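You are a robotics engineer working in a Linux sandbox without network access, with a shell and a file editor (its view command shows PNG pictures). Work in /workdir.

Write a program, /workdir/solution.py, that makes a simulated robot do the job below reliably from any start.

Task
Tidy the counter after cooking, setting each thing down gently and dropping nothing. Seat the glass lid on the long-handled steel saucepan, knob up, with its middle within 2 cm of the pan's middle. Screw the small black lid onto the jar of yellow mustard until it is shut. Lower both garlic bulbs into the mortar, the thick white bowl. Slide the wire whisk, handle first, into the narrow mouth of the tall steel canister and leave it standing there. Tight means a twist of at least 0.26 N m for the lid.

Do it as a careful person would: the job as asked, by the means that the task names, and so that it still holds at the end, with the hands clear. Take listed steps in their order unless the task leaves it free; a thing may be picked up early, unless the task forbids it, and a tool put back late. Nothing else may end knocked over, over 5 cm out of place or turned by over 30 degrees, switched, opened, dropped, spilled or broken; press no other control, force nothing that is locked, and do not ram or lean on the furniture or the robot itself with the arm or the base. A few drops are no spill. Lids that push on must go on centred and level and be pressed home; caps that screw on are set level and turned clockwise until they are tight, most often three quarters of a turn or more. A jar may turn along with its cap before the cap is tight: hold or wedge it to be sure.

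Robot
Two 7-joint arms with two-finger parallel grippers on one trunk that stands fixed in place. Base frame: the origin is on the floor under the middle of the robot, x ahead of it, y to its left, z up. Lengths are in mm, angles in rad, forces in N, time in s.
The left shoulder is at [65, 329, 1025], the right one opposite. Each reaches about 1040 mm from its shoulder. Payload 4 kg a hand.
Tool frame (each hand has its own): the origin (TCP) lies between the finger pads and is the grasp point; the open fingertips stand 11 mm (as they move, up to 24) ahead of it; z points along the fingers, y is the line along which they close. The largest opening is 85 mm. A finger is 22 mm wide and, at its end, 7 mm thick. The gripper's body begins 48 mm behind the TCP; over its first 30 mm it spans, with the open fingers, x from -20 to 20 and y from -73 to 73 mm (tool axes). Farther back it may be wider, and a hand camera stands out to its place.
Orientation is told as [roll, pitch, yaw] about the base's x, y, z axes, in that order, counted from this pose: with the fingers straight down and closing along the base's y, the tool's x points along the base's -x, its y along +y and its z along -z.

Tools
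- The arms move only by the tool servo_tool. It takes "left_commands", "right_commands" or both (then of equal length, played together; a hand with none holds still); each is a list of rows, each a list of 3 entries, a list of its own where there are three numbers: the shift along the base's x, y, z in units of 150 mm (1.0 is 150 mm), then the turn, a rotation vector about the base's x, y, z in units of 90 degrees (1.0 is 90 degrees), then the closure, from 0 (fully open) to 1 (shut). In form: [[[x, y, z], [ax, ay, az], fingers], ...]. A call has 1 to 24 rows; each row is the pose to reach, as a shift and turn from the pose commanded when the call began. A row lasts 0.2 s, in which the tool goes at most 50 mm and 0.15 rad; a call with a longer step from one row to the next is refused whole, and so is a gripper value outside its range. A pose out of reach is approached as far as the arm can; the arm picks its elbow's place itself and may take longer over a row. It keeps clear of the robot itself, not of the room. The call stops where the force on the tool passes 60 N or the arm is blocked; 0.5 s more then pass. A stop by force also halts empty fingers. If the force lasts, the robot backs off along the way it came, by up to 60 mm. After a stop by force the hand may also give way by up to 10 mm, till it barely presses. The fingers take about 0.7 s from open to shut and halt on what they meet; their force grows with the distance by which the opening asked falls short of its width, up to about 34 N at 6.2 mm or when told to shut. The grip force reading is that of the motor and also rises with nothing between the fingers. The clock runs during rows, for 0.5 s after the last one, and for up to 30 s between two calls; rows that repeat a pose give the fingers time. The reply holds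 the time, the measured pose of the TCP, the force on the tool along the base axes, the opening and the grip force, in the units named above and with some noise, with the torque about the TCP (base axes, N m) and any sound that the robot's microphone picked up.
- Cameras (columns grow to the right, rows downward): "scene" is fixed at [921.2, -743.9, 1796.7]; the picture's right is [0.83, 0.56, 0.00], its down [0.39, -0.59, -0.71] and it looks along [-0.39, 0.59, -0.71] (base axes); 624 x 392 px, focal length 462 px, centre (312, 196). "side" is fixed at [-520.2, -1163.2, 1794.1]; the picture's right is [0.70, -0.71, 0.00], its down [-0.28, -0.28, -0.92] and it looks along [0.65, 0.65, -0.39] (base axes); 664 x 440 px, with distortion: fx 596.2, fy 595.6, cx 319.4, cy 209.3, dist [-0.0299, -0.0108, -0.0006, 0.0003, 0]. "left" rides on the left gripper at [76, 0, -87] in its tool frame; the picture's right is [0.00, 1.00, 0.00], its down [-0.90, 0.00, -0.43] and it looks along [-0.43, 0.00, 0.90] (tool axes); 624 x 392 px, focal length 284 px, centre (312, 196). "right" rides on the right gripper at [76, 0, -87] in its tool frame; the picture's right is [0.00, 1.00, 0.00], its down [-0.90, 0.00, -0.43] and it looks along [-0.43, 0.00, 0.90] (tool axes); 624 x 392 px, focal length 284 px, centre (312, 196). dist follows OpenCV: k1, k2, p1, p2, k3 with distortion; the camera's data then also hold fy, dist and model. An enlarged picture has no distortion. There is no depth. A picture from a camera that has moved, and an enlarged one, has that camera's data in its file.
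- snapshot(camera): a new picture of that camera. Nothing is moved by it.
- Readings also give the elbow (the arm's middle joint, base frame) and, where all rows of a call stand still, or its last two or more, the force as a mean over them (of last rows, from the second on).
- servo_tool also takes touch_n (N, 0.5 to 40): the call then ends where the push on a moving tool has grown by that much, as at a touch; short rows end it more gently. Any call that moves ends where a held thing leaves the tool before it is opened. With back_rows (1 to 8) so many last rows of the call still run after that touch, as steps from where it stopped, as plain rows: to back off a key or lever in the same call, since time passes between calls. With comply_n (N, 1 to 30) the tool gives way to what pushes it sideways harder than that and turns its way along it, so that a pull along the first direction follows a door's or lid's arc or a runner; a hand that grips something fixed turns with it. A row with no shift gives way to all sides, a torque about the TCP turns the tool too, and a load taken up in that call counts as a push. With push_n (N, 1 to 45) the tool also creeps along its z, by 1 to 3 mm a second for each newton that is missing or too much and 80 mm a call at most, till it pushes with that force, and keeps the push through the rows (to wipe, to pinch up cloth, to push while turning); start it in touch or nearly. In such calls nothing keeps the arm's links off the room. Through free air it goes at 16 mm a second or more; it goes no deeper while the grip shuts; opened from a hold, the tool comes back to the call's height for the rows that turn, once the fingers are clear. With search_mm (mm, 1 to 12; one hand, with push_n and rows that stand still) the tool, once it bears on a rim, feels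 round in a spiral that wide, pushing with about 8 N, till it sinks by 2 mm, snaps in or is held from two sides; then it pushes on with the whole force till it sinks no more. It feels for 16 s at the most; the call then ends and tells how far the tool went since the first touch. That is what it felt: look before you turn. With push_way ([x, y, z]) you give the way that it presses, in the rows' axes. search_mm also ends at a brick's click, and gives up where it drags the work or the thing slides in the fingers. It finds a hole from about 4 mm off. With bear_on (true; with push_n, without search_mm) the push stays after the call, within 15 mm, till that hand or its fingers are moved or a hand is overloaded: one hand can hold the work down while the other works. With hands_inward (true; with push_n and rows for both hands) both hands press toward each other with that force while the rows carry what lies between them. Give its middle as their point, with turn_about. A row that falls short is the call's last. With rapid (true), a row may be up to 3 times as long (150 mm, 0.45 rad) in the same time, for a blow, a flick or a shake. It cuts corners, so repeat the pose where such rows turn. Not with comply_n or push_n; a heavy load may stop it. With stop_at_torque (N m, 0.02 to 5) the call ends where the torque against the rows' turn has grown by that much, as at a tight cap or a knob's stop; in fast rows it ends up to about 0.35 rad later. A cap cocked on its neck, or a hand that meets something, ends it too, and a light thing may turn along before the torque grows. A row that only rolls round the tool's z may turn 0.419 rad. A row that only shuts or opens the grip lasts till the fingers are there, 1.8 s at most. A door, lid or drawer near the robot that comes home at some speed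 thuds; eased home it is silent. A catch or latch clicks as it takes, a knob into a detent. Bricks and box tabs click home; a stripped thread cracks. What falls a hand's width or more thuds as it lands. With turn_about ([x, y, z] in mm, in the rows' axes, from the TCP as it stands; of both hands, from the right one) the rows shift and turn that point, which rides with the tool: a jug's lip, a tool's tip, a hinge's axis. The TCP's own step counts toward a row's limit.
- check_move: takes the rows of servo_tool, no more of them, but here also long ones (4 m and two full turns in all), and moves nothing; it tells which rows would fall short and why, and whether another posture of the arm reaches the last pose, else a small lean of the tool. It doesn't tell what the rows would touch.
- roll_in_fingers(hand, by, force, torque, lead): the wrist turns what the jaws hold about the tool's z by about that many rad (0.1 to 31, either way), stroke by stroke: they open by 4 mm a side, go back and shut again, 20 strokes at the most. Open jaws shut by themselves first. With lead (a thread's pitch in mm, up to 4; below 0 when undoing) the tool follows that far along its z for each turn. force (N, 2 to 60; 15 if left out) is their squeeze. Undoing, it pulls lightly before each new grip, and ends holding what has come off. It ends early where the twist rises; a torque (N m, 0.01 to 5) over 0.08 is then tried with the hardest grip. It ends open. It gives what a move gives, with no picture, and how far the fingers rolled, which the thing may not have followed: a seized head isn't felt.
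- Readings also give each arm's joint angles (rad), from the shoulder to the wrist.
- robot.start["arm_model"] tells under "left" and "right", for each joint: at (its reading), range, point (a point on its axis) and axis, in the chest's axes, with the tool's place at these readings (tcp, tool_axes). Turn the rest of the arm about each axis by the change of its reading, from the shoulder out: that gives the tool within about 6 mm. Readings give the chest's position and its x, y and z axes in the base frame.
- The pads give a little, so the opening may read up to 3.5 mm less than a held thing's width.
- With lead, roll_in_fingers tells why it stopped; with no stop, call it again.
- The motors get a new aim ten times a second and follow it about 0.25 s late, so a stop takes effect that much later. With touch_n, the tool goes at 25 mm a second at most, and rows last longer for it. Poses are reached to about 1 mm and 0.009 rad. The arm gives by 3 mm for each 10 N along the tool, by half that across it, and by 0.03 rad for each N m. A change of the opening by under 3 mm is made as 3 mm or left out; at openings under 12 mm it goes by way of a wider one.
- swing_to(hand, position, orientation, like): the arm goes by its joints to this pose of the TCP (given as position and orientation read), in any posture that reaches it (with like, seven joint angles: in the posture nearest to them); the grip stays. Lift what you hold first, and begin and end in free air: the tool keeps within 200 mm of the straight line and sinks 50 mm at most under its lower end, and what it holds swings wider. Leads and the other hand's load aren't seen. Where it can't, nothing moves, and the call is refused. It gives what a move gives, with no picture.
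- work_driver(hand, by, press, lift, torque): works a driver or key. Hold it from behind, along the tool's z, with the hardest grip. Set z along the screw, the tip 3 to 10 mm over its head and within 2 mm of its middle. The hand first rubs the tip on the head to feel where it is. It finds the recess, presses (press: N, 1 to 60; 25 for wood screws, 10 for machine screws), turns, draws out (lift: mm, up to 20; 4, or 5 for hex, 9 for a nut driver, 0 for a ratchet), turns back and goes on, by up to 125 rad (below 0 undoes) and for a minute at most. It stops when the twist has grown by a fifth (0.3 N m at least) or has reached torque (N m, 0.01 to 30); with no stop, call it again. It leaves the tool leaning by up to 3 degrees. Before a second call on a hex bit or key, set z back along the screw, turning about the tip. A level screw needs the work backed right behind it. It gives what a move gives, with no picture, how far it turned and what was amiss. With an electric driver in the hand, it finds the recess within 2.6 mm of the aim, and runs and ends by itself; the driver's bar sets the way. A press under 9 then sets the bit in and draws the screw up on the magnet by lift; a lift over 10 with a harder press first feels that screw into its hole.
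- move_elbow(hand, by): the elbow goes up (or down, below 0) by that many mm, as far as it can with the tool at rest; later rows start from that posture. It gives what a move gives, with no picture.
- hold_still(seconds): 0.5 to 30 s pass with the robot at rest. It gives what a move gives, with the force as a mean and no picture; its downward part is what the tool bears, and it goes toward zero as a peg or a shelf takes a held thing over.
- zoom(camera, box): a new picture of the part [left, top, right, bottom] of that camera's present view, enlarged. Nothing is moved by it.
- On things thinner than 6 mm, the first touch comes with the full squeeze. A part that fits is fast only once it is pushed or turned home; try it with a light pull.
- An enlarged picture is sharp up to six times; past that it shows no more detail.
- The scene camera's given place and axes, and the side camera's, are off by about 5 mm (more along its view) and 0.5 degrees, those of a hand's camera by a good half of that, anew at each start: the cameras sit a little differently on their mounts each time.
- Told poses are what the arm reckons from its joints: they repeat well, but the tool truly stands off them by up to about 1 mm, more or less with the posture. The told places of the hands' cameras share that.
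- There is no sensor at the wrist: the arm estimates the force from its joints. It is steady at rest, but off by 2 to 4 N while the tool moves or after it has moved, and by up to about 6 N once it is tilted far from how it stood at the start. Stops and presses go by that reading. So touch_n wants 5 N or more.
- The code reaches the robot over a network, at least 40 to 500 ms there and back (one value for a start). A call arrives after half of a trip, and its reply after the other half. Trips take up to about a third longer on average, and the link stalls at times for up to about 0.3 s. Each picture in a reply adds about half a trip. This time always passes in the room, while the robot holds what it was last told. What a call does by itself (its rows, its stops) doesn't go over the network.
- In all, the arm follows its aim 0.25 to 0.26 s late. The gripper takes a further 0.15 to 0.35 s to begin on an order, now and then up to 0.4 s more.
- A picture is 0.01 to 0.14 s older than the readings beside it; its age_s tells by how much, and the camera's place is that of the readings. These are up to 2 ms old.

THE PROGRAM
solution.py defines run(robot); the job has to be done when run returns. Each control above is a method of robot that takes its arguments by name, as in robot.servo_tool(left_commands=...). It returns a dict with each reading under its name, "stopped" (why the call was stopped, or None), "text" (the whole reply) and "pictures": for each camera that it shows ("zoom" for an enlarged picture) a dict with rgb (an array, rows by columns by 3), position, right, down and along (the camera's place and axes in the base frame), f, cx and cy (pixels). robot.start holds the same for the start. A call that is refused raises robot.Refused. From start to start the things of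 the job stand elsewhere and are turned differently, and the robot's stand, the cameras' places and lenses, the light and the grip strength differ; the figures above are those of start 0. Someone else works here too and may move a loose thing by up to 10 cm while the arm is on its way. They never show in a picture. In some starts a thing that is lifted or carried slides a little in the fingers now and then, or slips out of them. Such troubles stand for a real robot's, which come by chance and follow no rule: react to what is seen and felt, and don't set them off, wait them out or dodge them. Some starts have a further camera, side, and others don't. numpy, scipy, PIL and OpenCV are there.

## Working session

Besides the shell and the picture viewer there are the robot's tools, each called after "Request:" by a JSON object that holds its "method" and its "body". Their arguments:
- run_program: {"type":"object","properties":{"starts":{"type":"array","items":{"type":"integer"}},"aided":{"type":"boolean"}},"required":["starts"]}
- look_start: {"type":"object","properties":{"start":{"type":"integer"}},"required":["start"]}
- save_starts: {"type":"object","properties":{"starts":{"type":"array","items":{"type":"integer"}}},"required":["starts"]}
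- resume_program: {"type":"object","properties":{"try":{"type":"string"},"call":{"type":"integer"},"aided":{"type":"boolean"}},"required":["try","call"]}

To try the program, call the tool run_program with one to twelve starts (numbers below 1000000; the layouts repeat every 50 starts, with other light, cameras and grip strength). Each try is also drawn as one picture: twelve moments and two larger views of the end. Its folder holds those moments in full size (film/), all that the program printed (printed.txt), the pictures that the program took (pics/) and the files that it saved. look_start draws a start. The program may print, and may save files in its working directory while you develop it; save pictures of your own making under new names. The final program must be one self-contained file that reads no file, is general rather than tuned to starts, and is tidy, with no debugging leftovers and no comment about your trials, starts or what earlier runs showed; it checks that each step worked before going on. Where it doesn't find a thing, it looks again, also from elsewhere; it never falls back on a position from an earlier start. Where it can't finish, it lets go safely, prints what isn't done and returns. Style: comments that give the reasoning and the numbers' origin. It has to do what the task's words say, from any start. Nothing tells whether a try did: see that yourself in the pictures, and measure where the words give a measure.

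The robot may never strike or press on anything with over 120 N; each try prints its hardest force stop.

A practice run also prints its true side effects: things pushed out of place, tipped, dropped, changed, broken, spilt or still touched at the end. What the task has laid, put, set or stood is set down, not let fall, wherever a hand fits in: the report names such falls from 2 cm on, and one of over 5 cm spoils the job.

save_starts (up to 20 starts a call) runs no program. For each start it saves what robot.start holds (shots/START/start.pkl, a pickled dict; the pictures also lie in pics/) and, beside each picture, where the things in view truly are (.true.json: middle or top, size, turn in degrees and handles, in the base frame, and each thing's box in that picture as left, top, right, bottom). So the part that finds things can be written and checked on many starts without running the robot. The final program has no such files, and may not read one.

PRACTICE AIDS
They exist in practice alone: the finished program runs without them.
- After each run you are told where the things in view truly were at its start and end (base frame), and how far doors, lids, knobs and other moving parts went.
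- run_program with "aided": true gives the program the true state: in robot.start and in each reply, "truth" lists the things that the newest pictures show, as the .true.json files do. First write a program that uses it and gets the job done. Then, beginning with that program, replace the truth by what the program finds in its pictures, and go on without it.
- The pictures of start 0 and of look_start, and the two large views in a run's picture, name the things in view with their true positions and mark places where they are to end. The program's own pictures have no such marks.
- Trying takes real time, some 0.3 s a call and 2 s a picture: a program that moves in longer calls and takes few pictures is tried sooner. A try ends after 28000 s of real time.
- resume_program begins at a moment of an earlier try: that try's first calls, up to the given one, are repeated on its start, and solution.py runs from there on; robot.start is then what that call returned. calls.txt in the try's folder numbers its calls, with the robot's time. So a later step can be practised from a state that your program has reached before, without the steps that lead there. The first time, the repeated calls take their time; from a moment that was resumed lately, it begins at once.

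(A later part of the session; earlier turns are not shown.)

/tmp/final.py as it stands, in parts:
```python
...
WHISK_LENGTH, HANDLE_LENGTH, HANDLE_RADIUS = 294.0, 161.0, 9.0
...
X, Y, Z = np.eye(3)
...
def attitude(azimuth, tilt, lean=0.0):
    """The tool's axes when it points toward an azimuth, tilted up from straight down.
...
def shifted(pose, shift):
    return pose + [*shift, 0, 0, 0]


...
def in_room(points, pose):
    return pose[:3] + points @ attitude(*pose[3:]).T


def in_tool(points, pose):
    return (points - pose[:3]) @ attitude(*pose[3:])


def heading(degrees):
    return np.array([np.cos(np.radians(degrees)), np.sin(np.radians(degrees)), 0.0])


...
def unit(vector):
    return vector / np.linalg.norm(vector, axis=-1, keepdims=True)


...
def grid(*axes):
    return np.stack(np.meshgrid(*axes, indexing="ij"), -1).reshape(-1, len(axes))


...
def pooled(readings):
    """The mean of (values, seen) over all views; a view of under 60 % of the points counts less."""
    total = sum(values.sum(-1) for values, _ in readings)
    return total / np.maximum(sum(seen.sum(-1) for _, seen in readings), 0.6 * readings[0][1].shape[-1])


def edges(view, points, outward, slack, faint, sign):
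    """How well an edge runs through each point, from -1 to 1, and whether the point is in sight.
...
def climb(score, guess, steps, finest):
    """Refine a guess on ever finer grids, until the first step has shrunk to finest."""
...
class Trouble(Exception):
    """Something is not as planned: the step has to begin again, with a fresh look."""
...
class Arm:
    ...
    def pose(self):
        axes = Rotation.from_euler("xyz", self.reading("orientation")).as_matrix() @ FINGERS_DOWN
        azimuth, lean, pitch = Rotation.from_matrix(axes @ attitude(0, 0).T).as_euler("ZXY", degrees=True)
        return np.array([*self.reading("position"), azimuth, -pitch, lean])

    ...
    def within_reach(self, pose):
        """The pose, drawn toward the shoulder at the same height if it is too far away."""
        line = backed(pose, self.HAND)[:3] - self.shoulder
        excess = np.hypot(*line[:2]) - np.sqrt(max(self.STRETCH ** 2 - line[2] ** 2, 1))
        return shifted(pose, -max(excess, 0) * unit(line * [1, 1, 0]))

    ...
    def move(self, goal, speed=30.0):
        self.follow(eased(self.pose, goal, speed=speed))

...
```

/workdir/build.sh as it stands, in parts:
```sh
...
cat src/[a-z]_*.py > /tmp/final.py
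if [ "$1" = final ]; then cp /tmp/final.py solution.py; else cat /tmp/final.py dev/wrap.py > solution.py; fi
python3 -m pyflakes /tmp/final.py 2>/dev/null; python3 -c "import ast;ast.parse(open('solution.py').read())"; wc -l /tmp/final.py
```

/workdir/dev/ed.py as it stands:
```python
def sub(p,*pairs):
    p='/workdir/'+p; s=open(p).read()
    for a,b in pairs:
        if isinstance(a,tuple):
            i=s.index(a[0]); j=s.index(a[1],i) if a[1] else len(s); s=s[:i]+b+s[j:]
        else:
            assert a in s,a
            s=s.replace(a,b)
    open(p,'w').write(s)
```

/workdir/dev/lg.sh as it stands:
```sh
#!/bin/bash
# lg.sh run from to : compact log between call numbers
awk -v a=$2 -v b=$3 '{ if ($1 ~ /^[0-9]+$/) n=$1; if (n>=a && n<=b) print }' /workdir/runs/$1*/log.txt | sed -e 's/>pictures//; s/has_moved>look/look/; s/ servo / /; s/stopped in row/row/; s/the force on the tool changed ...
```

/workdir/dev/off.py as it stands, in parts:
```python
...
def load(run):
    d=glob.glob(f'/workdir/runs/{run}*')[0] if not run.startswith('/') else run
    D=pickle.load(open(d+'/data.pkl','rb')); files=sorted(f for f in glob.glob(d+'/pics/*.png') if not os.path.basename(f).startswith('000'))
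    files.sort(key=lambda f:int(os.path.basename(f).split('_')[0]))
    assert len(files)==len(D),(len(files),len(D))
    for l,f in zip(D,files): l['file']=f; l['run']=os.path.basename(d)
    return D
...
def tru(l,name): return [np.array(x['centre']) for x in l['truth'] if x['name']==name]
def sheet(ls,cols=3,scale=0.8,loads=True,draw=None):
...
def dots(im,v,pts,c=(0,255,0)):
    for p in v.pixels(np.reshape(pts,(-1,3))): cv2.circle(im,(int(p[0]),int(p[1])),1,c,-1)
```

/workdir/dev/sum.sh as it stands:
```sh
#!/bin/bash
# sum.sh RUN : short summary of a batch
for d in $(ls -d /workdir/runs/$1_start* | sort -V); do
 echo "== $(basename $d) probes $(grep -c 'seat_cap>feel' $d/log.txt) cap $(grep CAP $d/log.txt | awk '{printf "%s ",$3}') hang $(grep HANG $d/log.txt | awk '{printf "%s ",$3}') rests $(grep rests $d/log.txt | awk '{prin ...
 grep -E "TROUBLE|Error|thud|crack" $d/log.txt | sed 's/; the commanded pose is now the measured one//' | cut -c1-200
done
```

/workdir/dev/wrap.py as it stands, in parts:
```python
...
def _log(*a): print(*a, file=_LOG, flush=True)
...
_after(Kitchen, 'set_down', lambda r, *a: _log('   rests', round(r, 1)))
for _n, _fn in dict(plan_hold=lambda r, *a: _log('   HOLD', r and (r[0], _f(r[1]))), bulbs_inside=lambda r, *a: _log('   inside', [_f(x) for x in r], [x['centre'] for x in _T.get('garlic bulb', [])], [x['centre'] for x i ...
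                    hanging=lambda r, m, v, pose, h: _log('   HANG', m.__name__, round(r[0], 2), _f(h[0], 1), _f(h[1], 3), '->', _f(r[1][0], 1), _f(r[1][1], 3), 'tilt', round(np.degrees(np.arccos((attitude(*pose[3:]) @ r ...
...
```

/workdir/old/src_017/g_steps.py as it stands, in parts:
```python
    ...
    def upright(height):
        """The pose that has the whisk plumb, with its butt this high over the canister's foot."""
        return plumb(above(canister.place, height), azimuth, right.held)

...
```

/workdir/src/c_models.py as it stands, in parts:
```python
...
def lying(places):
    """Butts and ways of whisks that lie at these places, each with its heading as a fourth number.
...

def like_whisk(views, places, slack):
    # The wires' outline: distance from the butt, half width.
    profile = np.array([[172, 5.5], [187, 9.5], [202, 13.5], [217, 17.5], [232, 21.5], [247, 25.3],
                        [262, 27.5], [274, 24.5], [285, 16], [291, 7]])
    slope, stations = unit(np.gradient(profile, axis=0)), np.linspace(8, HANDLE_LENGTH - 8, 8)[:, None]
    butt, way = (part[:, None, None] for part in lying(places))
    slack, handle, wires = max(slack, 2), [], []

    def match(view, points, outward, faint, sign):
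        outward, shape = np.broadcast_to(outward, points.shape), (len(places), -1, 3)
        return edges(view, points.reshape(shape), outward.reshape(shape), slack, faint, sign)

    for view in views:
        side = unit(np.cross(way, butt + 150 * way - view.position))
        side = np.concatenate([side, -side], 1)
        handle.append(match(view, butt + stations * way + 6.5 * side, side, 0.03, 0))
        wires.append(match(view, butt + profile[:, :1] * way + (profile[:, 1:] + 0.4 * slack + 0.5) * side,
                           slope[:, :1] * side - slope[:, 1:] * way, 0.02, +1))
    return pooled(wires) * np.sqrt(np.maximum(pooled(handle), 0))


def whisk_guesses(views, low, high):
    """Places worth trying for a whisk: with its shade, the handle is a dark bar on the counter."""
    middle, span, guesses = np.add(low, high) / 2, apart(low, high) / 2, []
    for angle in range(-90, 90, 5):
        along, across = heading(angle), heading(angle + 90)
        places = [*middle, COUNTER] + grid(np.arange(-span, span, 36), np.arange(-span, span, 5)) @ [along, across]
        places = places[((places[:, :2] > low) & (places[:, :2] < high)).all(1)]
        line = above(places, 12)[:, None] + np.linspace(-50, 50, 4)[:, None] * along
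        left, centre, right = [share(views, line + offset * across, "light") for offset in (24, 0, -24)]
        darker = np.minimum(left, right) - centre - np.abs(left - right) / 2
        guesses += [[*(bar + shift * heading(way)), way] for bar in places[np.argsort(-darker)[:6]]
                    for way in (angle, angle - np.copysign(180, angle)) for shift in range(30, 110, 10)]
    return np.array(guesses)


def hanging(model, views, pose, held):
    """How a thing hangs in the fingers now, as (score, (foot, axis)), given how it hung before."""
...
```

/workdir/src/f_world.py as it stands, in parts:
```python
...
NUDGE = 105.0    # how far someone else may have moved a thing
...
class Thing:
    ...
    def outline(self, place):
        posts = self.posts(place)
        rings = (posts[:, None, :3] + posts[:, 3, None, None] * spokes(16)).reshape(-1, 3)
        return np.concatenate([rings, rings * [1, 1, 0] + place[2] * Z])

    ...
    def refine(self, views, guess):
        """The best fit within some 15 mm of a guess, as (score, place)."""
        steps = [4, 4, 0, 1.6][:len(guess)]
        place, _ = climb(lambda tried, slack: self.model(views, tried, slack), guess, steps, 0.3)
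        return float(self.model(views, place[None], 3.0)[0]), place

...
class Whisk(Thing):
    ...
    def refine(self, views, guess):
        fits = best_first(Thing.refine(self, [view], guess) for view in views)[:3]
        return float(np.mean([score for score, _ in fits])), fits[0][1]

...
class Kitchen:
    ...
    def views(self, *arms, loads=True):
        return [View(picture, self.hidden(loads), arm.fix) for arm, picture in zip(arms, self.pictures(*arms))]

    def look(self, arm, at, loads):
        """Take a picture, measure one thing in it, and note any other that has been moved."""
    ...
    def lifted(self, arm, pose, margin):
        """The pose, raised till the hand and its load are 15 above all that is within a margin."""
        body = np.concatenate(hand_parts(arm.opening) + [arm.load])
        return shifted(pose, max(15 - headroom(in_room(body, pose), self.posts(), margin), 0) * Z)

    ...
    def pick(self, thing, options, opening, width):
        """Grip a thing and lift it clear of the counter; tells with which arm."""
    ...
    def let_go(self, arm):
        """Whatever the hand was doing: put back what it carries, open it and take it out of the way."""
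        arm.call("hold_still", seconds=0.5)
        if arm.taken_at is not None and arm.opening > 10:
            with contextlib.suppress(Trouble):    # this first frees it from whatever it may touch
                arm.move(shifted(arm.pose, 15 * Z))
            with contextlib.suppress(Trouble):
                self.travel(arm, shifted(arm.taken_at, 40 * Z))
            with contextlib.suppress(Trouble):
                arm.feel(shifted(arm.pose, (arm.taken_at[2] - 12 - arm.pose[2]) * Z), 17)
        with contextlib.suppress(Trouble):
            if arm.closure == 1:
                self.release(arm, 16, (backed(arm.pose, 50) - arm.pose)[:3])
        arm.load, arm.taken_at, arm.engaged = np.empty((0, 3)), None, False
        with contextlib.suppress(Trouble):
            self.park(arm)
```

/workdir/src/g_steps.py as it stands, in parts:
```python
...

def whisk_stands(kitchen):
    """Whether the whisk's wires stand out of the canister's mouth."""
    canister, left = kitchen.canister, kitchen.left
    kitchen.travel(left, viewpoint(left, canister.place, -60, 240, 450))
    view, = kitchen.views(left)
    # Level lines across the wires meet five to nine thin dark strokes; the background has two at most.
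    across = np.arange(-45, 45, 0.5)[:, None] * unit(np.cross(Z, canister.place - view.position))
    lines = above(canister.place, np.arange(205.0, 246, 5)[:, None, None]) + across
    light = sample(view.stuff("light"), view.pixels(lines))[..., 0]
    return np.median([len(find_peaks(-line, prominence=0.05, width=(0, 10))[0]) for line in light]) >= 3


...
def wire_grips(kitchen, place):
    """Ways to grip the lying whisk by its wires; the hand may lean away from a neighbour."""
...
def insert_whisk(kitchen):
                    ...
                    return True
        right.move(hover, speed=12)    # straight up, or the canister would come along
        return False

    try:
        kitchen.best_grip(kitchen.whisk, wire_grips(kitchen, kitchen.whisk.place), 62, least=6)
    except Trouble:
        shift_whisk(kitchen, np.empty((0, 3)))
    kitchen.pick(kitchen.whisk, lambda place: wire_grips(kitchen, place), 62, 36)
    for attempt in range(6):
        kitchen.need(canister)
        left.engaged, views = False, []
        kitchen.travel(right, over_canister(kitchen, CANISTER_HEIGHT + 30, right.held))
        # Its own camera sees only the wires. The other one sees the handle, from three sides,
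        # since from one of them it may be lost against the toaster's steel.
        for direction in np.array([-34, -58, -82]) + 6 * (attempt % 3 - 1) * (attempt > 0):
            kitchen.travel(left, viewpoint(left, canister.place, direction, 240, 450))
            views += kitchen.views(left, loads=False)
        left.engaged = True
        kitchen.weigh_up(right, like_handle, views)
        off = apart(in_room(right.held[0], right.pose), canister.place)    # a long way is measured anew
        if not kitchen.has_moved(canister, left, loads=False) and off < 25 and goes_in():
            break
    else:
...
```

View /tmp/m1.png

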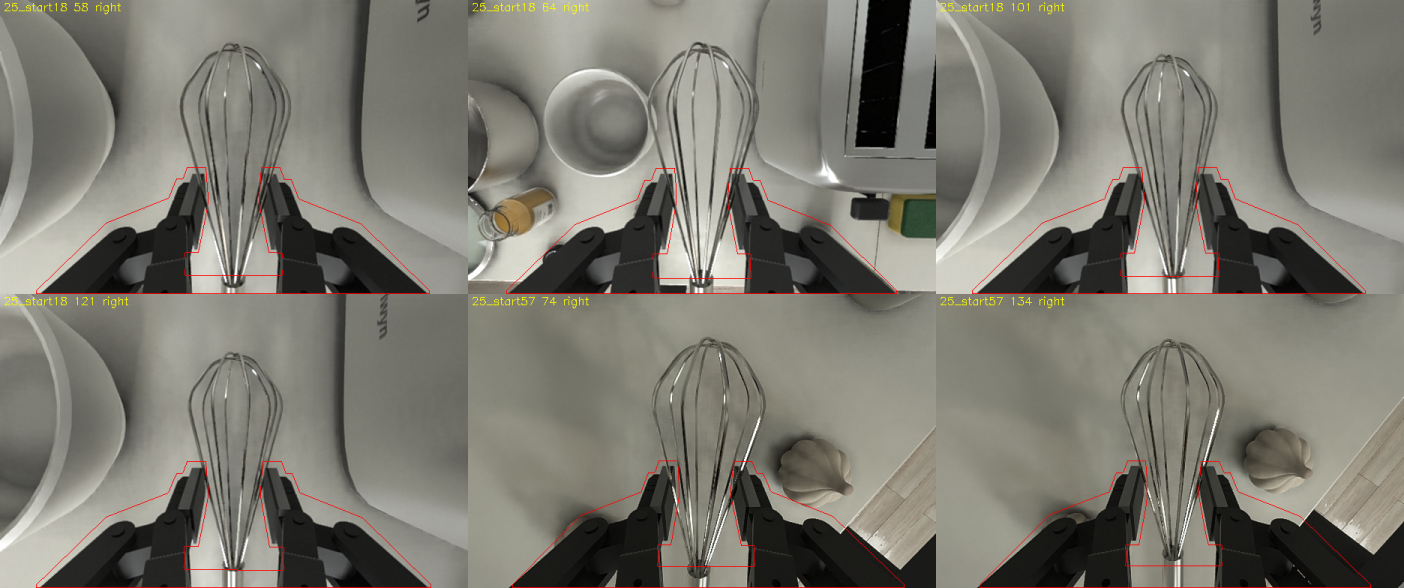

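```bash
cd /workdir; dev/lg.sh 025_start69 53 60 200; python3 - <<'E'
import sys; sys.path.insert(0,'dev')
from ed import sub
sub('src/c_models.py',
(('def like_whisk(views, places, slack):','def whisk_guesses'),'''def along_whisk(views, butts, ways, slack, profile, faint, sign):
    """How well edges match a whisk's two sides; profile has rows of distance from the butt and half width."""
    butts, ways, slope, readings = butts[:, None, None], ways[:, None, None], unit(np.gradient(profile, axis=0)), []
    for view in views:
        side = unit(np.cross(ways, butts - view.position[..., None, None, :]))
        side = np.concatenate([side, -side], 1)
        points = butts + profile[:, :1] * ways + profile[:, 1:] * side
        outward = slope[:, :1] * side - slope[:, 1:] * ways
        readings.append(edges(view, *(part.reshape(len(butts), -1, 3) for part in (points, outward)), slack, faint, sign))
    return pooled(readings)


def like_wires(views, places, slack, ways=Z[None]):
    # Their outline, just outside the dark wire itself.
    profile = np.array([[172, 5.5], [187, 9.5], [202, 13.5], [217, 17.5], [232, 21.5], [247, 25.3],
                        [262, 27.5], [274, 24.5], [285, 16], [291, 7]])
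    return along_whisk(views, places, ways, slack, profile + [0, 0.4 * slack + 0.5], 0.02, +1)


def like_whisk(views, places, slack):
    (butts, ways), slack = lying(places), max(slack, 2)
    handle = along_whisk(views, butts, ways, slack, grid(np.linspace(8, HANDLE_LENGTH - 8, 8), [6.5]), 0.03, 0)
    return like_wires(views, butts, slack, ways) * np.sqrt(np.maximum(handle, 0))


'''))
E
cat > dev/t_wires.py <<'E'
exec(open('/workdir/dev/off.py').read())
import time
for s in (18,10,57,69):
    for l in load(f'025_start{s}'):
        a=l['arms']['right']
        if not len(a['load']) or l['cam']!='right' or not a['opening']>30: continue
        t=a['pose'][4]; R=attitude(*a['pose'][3:]); axis=unit(heading(a['pose'][3])+0.075*Z)@R
        foot=(10*Z+np.array([0,0,3])@R)-212*axis
        t0=time.time(); sc,(f,ax)=hanging(like_wires,[view(l,False)],a['pose'],(foot,axis))
        dz=lambda f,ax:(f-ax*f[0]/ax[0])[2]
        c=in_tool(tru(l,'whisk')[0],a['pose'])
        print(s,l['n'],round(t),'score',round(sc,2),'depth',round(dz(f,ax),1),'true',round(dz(c,axis),1),'ang',round(np.degrees(np.arccos(ax@axis)),1),'station',round(-f[0]/ax[0]),round(147-c[0]/axis[0]),round(time.time()-t0,1))
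E
python3 dev/t_wires.py
```

```text
53 t119 R move [669.6 -121.5 1157.4 20.2 10.0 0.0] w36.5 F[-0 -1 -3] q[0.3 0.9 -0.2 0.0 0.2 2.0 0.0]   ('[-66 -4 3]', 86) 
   TROUBLE ('the right hand did not get there: out of reach',) move>_ti
55 t126 R let_go>move [669.4 -122.0 1169.6 20.2 11.4 0.2] w36.5 F[0 -1 -4] q[0.3 0.9 -0.3 0.0 0.3 2.0 0.0]   ('[-66 -3 3]', 85) 
56 t127 R let_go>travel [669.6 -122.9 1170.6 20.2 11.5 0.2] w36.5 F[-0 -1 -4] q[0.3 0.9 -0.3 0.0 0.3 2.0 0.0]   ('[-65 -3 3]', 84) 
   TROUBLE ('the right hand did not get there: out of reach',) let_go>travel>_ti
57 t133 R let_go>feel>creep [669.5 -122.2 1122.9 20.2 11.4 0.2] w36.5 F[-1 0 -3] q[0.2 0.8 -0.3 0.5 0.3 1.7 -0.1]   ('[-66 -4 3]', 84) 
58 t138 R let_go>feel>creep [669.1 -122.6 1074.6 20.2 11.4 0.2] w36.5 F[2 -0 -2] q[0.2 0.7 -0.3 0.8 0.2 1.5 -0.1]   ('[-66 -4 3]', 84) 
59 t144 R let_go>feel>creep [669.9 -123.0 1027.1 20.2 11.4 0.2] w36.5 F[-1 -2 -3] q[0.2 0.7 -0.3 0.9 0.2 1.3 -0.1]   ('[-65 -3 2]', 84) 
60 t149 R let_go>feel>creep [669.7 -122.7 979.6 20.2 11.4 0.2] w36.5 F[-1 -2 -2] q[0.2 0.7 -0.4 1.0 0.3 1.2 -0.1]   ('[-65 -4 3]', 84) 
18 58 20 score 0.92 depth 9.1 true 9.0 ang 1.0 station 212 212 0.2
18 61 20 score 0.96 depth 9.4 true 9.3 ang 0.6 station 211 213 0.2
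18 64 20 score 0.94 depth 8.7 true 9.4 ang 1.0 station 211 212 0.2
18 81 25 score 0.94 depth 13.3 true 15.7 ang 1.4 station 213 216 0.2
18 84 25 score 0.93 depth 12.2 true 14.8 ang 5.1 station 211 216 0.2
18 101 25 score 0.86 depth 15.4 true 21.4 ang 6.6 station 211 217 0.2
18 104 25 score 0.88 depth 15.9 true 21.1 ang 6.0 station 212 216 0.2
18 121 25 score 0.8 depth 10.8 true 24.6 ang 14.5 station 208 219 0.2
18 124 25 score 0.82 depth 11.8 true 24.5 ang 14.3 station 208 219 0.2
10 46 15 score 0.72 depth -1.6 true 9.3 ang 13.0 station 206 214 0.2
10 49 15 score 0.83 depth 5.6 true 9.4 ang 10.4 station 207 214 0.2
10 90 15 score 0.61 depth -11.2 true 15.9 ang 19.5 station 203 216 0.2
10 93 15 score 0.91 depth 12.5 true 16.5 ang 7.5 station 211 216 0.2
10 110 15 score 0.59 depth -4.6 true 20.6 ang 17.5 station 208 217 0.2
10 113 15 score 0.68 depth 11.1 true 20.8 ang 14.1 station 208 217 0.2
10 130 15 score 0.75 depth 9.9 true 24.0 ang 18.6 station 207 218 0.2
10 133 15 score 0.7 depth 12.1 true 24.0 ang 16.2 station 208 218 0.2
57 74 15 score 0.7 depth -3.4 true 8.1 ang 15.5 station 205 215 0.2
57 77 15 score 0.72 depth -3.3 true 9.2 ang 13.3 station 206 215 0.2
57 114 15 score 0.85 depth 8.8 true 15.9 ang 9.9 station 208 215 0.2
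57 117 15 score 0.89 depth 9.3 true 16.0 ang 8.9 station 209 215 0.2
57 134 15 score 0.83 depth 11.7 true 20.1 ang 12.6 station 208 216 0.2
57 137 15 score 0.84 depth 10.3 true 20.2 ang 12.2 station 208 216 0.2
57 154 20 score 0.76 depth 10.4 true 24.2 ang 18.7 station 206 220 0.2
57 157 20 score 0.89 depth 17.2 true 24.5 ang 9.7 station 212 220 0.2
69 49 10 score 0.78 depth -0.7 true 8.6 ang 15.9 station 206 213 0.2
69 52 10 score 0.72 depth 1.8 true 9.0 ang 13.8 station 207 213 0.2
69 93 10 score 0.76 depth 7.4 true 15.7 ang 16.7 station 207 215 0.2
69 96 10 score 0.76 depth 5.3 true 15.9 ang 15.4 station 208 215 0.2
69 113 10 score 0.71 depth 11.9 true 19.9 ang 16.5 station 208 215 0.2
69 116 10 score 0.68 depth 6.7 true 19.7 ang 18.4 station 206 215 0.2
69 133 10 score 0.75 depth 15.1 true 23.7 ang 18.0 station 207 215 0.2
69 136 10 score 0.74 depth 13.5 true 24.6 ang 16.7 station 207 215 0.2
```

```bash
cd /workdir; cat > dev/t_wires.py <<'E'
exec(open('/workdir/dev/off.py').read())
import time
def slide(views,pose,held):
    foot,axis=held
    def score(rows,step):
        turns=Rotation.from_rotvec(rows[:,2:]*unit(np.cross(Y,axis)),degrees=True)
        butts=10*Z+turns.apply(foot-10*Z)+rows[:,:1]*Z+rows[:,1:2]*axis
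        return like_wires(views,in_room(butts,pose),max(step,1),turns.apply(axis)@attitude(*pose[3:]).T)
    coarse=grid(np.arange(-10,25,1.5),np.arange(-15,15.1,1.5),np.arange(-9,9.1,1))
    return climb(score,coarse[np.argmax(score(coarse,1.5))],[1,1,0.5],0.25)
L=[]
for s in (18,10,57,69):
    for l in load(f'025_start{s}'):
        a=l['arms']['right']
        if not len(a['load']) or l['cam']!='right' or not a['opening']>30: continue
        t=a['pose'][4]; R=attitude(*a['pose'][3:]); axis=unit(heading(a['pose'][3])+0.075*Z)@R
        foot=(10*Z+np.array([0,0,3])@R)-212*axis
        t0=time.time(); b,sc=slide([view(l,False)],a['pose'],(foot,axis))
        dz=lambda f,ax:(f-ax*f[0]/ax[0])[2]
        c=in_tool(tru(l,'whisk')[0],a['pose'])
        print(s,l['n'],round(t),'score',round(sc,2),b.round(1),'true',round(dz(c,axis)-dz(foot,axis),1),round(time.time()-t0,1))
E
python3 dev/t_wires.py
```

```text
18 58 20 score 0.92 [ 1.2 -0.5 -0.9] true 2.1 0.1
18 61 20 score 0.97 [ 2.5 -0.2 -0.6] true 2.4 0.1
18 64 20 score 0.95 [ 2.2 -0.2 -0.6] true 2.5 0.1
18 81 25 score 0.92 [ 6.2 -3.  -0.1] true 8.9 0.1
18 84 25 score 0.96 [ 6.5 -3.2 -0.2] true 8.0 0.1
18 101 25 score 0.84 [16.5 -4.5  0.6] true 14.6 0.1
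18 104 25 score 0.82 [14.5 -3.5  1.1] true 14.3 0.1
18 121 25 score 0.96 [15.8 -7.  -0.4] true 17.8 0.1
18 124 25 score 0.98 [15.8 -6.8 -0.5] true 17.7 0.1
10 46 15 score 0.81 [-1.5  0.  -3.6] true 2.3 0.1
10 49 15 score 0.84 [-2.5 -0.8 -2.5] true 2.4 0.1
10 90 15 score 0.62 [23.5 -1.8  1.9] true 8.9 0.1
10 93 15 score 0.8 [ 6.  -2.8 -2.8] true 9.6 0.1
10 110 15 score 0.74 [10.5 -3.5 -2.9] true 13.7 0.1
10 113 15 score 0.72 [ 9.2 -1.8 -4.1] true 13.8 0.1
10 130 15 score 0.75 [25.   2.   2.4] true 17.1 0.1
10 133 15 score 0.75 [14.8 -5.  -3.5] true 17.1 0.1
57 74 15 score 0.77 [ 2.  -1.2 -1.2] true 1.1 0.1
57 77 15 score 0.55 [-5.2 -1.8 -2. ] true 2.3 0.1
57 114 15 score 0.67 [25.2 -6.  -7.9] true 8.9 0.1
57 117 15 score 0.83 [ 8.8 -1.   0.4] true 9.0 0.1
57 134 15 score 0.75 [15.5 -1.5  0.4] true 13.1 0.1
57 137 15 score 0.9 [15.  -1.8  0.4] true 13.3 0.1
57 154 20 score 0.81 [17.2 -6.2  0.9] true 17.3 0.1
57 157 20 score 0.84 [15.2 -5.5  1.6] true 17.6 0.1
69 49 10 score 0.71 [ 0.   1.5 -3.6] true 1.6 0.1
69 52 10 score 0.71 [16.  -6.2  2.2] true 2.0 0.1
69 93 10 score 0.73 [25.  -8.5  2.5] true 8.7 0.1
69 96 10 score 0.73 [25.  -8.5  2.8] true 8.9 0.1
69 113 10 score 0.78 [24.5 -0.5  2.5] true 12.9 0.1
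69 116 10 score 0.73 [11.8 -2.8 -3.2] true 12.7 0.1
69 133 10 score 0.75 [19.5 -1.8 -2.8] true 16.7 0.1
69 136 10 score 0.75 [19.  -1.5 -2.6] true 17.6 0.1
```

```bash
cd /workdir; cat > /tmp/v.py <<'E'
exec(open('/workdir/dev/t_wires.py').read().split('L=[]')[0])
L=[l for s,n in ((69,52),(69,93),(10,90),(57,114),(57,77),(10,49)) for l in load(f'025_start{s}') if l['n']==n]
prof=np.array([[172, 5.5], [187, 9.5], [202, 13.5], [217, 17.5], [232, 21.5], [247, 25.3],[262, 27.5], [274, 24.5], [285, 16], [291, 7]])
def draw(im,v,l):
    a=l['arms']['right']; c=tru(l,'whisk')[0]; g=in_room(10*Z,a['pose']); way=unit(unit((g-c)*[1,1,0])+0.075*Z); b=c-147*way
    side=unit(np.cross(way,b-v.position))
    for s in (1,-1): dots(im,v,b+prof[:,:1]*way+s*prof[:,1:]*side)
sheet(L,loads=False,scale=0.85,draw=draw)
E
python3 /tmp/v.py
```

```text
(no output)
```

View /tmp/m1.png

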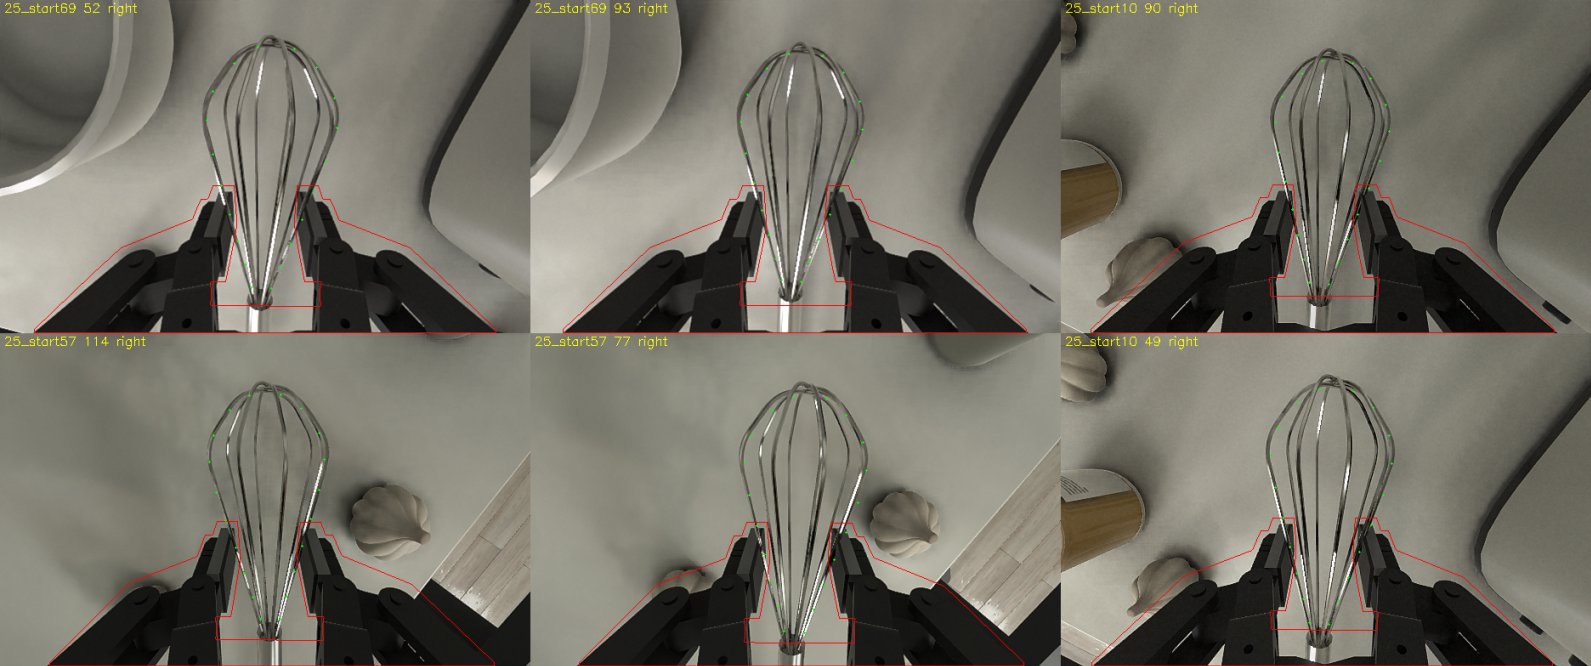

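```bash
cd /workdir; python3 - <<'E'
s=open('dev/t_wires.py').read()
s=s.replace("        return like_wires(views,in_room(butts,pose),max(step,1),turns.apply(axis)@attitude(*pose[3:]).T)","""        on,*off=[along_whisk(views,in_room(butts,pose),turns.apply(axis)@attitude(*pose[3:]).T,1.0,prof+[0,w],0.05,0) for w in (0.8,3,5)]
        return on-np.mean(off,0)""")
s=s.replace("def slide","prof=np.array([[172, 5.5], [187, 9.5], [202, 13.5], [217, 17.5], [232, 21.5], [247, 25.3],[262, 27.5], [274, 24.5], [285, 16], [291, 7]])\ndef slide")
s=s.replace("print(s,l['n'],round(t),'score',round(sc,2),b.round(1),'true',round(dz(c,axis)-dz(foot,axis),1),round(time.time()-t0,1))","print(s,round(sc,2),b[0].round(1),round(dz(c,axis)-dz(foot,axis),1),end=' | ')")
open('dev/t_wires.py','w').write(s)
E
python3 dev/t_wires.py
```

```text
18 0.72 2.0 2.1 | 18 0.81 1.2 2.4 | 18 0.79 2.2 2.5 | 18 0.69 12.2 8.9 | 18 0.81 7.0 8.0 | 18 0.7 14.8 14.6 | 18 0.74 14.8 14.3 | 18 0.74 15.0 17.8 | 18 0.83 16.2 17.7 | 10 0.81 1.5 2.3 | 10 0.88 -0.5 2.4 | 10 0.81 9.0 8.9 | 10 0.85 7.0 9.6 | 10 0.83 14.2 13.7 | 10 0.81 13.0 13.8 | 10 0.8 18.0 17.1 | 10 0.81 13.8 17.1 | 57 0.72 2.0 1.1 | 57 0.76 2.0 2.3 | 57 0.8 8.0 8.9 | 57 0.85 7.2 9.0 | 57 0.73 10.5 13.1 | 57 0.79 12.0 13.3 | 57 0.75 15.2 17.3 | 57 0.85 16.2 17.6 | 69 0.74 2.5 1.6 | 69 0.84 2.5 2.0 | 69 0.8 8.8 8.7 | 69 0.87 8.5 8.9 | 69 0.81 13.5 12.9 | 69 0.83 13.0 12.7 | 69 0.8 17.5 16.7 | 69 0.83 17.5 17.6 | 
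```

```bash
cd /workdir; python3 - <<'E'
import sys; sys.path.insert(0,'dev')
from ed import sub
sub('src/c_models.py',
(('def along_whisk(','def whisk_guesses'),'''# The outline of the whisk's wires: distance from the butt, half width.
WIRES = np.array([[172, 5.5], [187, 9.5], [202, 13.5], [217, 17.5], [232, 21.5], [247, 25.3],
                  [262, 27.5], [274, 24.5], [285, 16], [291, 7]])


def along_whisk(views, butts, ways, profile, slack, faint, sign):
    """How well edges match both sides of such an outline, for whisks with these butts and ways."""
    butts, ways, slope, readings = butts[:, None, None], ways[:, None, None], unit(np.gradient(profile, axis=0)), []
    for view in views:
        side = unit(np.cross(ways, butts - view.position))
        side = np.concatenate([side, -side], 1)
        points = (butts + profile[:, :1] * ways + profile[:, 1:] * side).reshape(len(butts), -1, 3)
        outward = (slope[:, :1] * side - slope[:, 1:] * ways).reshape(points.shape)
        readings.append(edges(view, points, outward, slack, faint, sign))
    return pooled(readings)


def like_whisk(views, places, slack):
    stance, slack = lying(places), max(slack, 2)
    wires = along_whisk(views, *stance, WIRES + [0, 0.4 * slack + 0.5], slack, 0.02, +1)
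    handle = along_whisk(views, *stance, grid(np.linspace(8, HANDLE_LENGTH - 8, 8), [6.5]), slack, 0.03, 0)
    return wires * np.sqrt(np.maximum(handle, 0))


def whisk_slide(views, pose, held):
    """How far the whisk has slid toward the fingertips, to about 3, from how small its wires look."""
    butt, way = held

    def score(rows, _):
        # From so near, the wires glint, so any edge counts; but none may lie outside the outline.
        turns = Rotation.from_rotvec(rows[:, 2:] * unit(np.cross(Y, way)), degrees=True)
        butts = in_room(10 * Z + turns.apply(butt - 10 * Z) + rows[:, :2] @ [Z, way], pose)
        ways = turns.apply(way) @ attitude(*pose[3:]).T
        on, *outside = [along_whisk(views, butts, ways, WIRES + [0, wider], 1.0, 0.05, 0) for wider in (0.8, 3, 5)]
        return on - np.mean(outside, 0)

    coarse = grid(np.arange(-10, 25, 1.5), np.arange(-15, 15.1, 1.5), np.arange(-9, 9.1, 1))
    return climb(score, coarse[np.argmax(score(coarse, 1.5))], [1, 1, 0.5], 0.25)[0][0]


'''))
sub('src/g_steps.py',
('''    kitchen.pick(kitchen.whisk, lambda place: wire_grips(kitchen, place), 62, 36)
''','''    kitchen.pick(kitchen.whisk, lambda place: wire_grips(kitchen, place), 62, 36)
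    # The pads reach only 15 past its middle, and from over the canister it could fall off the
    # counter. So the hold is checked low down, and again before the hand swings it upright.
    for pose in (right.pose, right.within_reach(kitchen.lifted(right, right.pose, NUDGE))):
        right.move(pose)
        if whisk_slide(kitchen.views(right, loads=False), right.pose, right.held) > 10:
            raise Trouble("the whisk has slid toward the fingertips")
'''))
sub('src/f_world.py',("arm.move(shifted(arm.pose, 15 * Z))","arm.move(arm.within_reach(shifted(arm.pose, 15 * Z)))"))
sub('dev/wrap.py',("dict(plan_hold=","dict(whisk_slide=lambda r, *a: _log('   SLIDE', round(r, 1)), plan_hold="))
sub('dev/mock.py',("def whisk_stands","whisk_slide=lambda *a:0\ndef whisk_stands"))
sub('dev/sum.sh',(" rests $(grep"," slide $(grep SLIDE $d/log.txt | awk '{printf \"%s \",$2}') rests $(grep"))
E
cat > /tmp/t.py <<'E'
exec(open('/workdir/dev/off.py').read())
for l in load('025_start57'):
    a=l['arms']['right']
    if l['cam']!='right': continue
    if len(a['load']) and a['opening']>30:
        R=attitude(*a['pose'][3:]); axis=unit(heading(a['pose'][3])+0.075*Z)@R
        print(whisk_slide([view(l,False)],a['pose'],((10*Z+np.array([0,0,3])@R)-212*axis,axis)),end=' ')
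    elif 'grip' in l['where'] and l['places']['whisk7'] is not None:
        print(np.round(Whisk('w',like_whisk).refine([view(l)],l['places']['whisk7'])[0],2),end='s ')
E
python3 /tmp/t.py; OMP_NUM_THREADS=1 python3 dev/mock.py 0 2; ./build.sh
```

```text
2.0 2.0 8.0 7.25 10.5 12.0 15.25 16.25 0  gla[640, 310] sau[820, 220] can[633, -424] bla[600, 110] jar[704, 1] mor[822, 27] whi[750, -123] gar[595, 38] gar[648, -46] 
      close_jar: the black lid does not go over the jar's neck ['seat_cap']
      counter (-2.7, 'let_go>release>open_to')
1 mortar gla[590, 310] sau[770, 220] can[583, -248] bla[550, 110] jar[739, 4] mor[866, 71] whi[700, -123] gar[602, -12] gar[716, 103] 
      close_jar: the black lid does not go over the jar's neck ['seat_cap']
      counter (-2.7, 'let_go>release>open_to')
1528 /tmp/final.py
```

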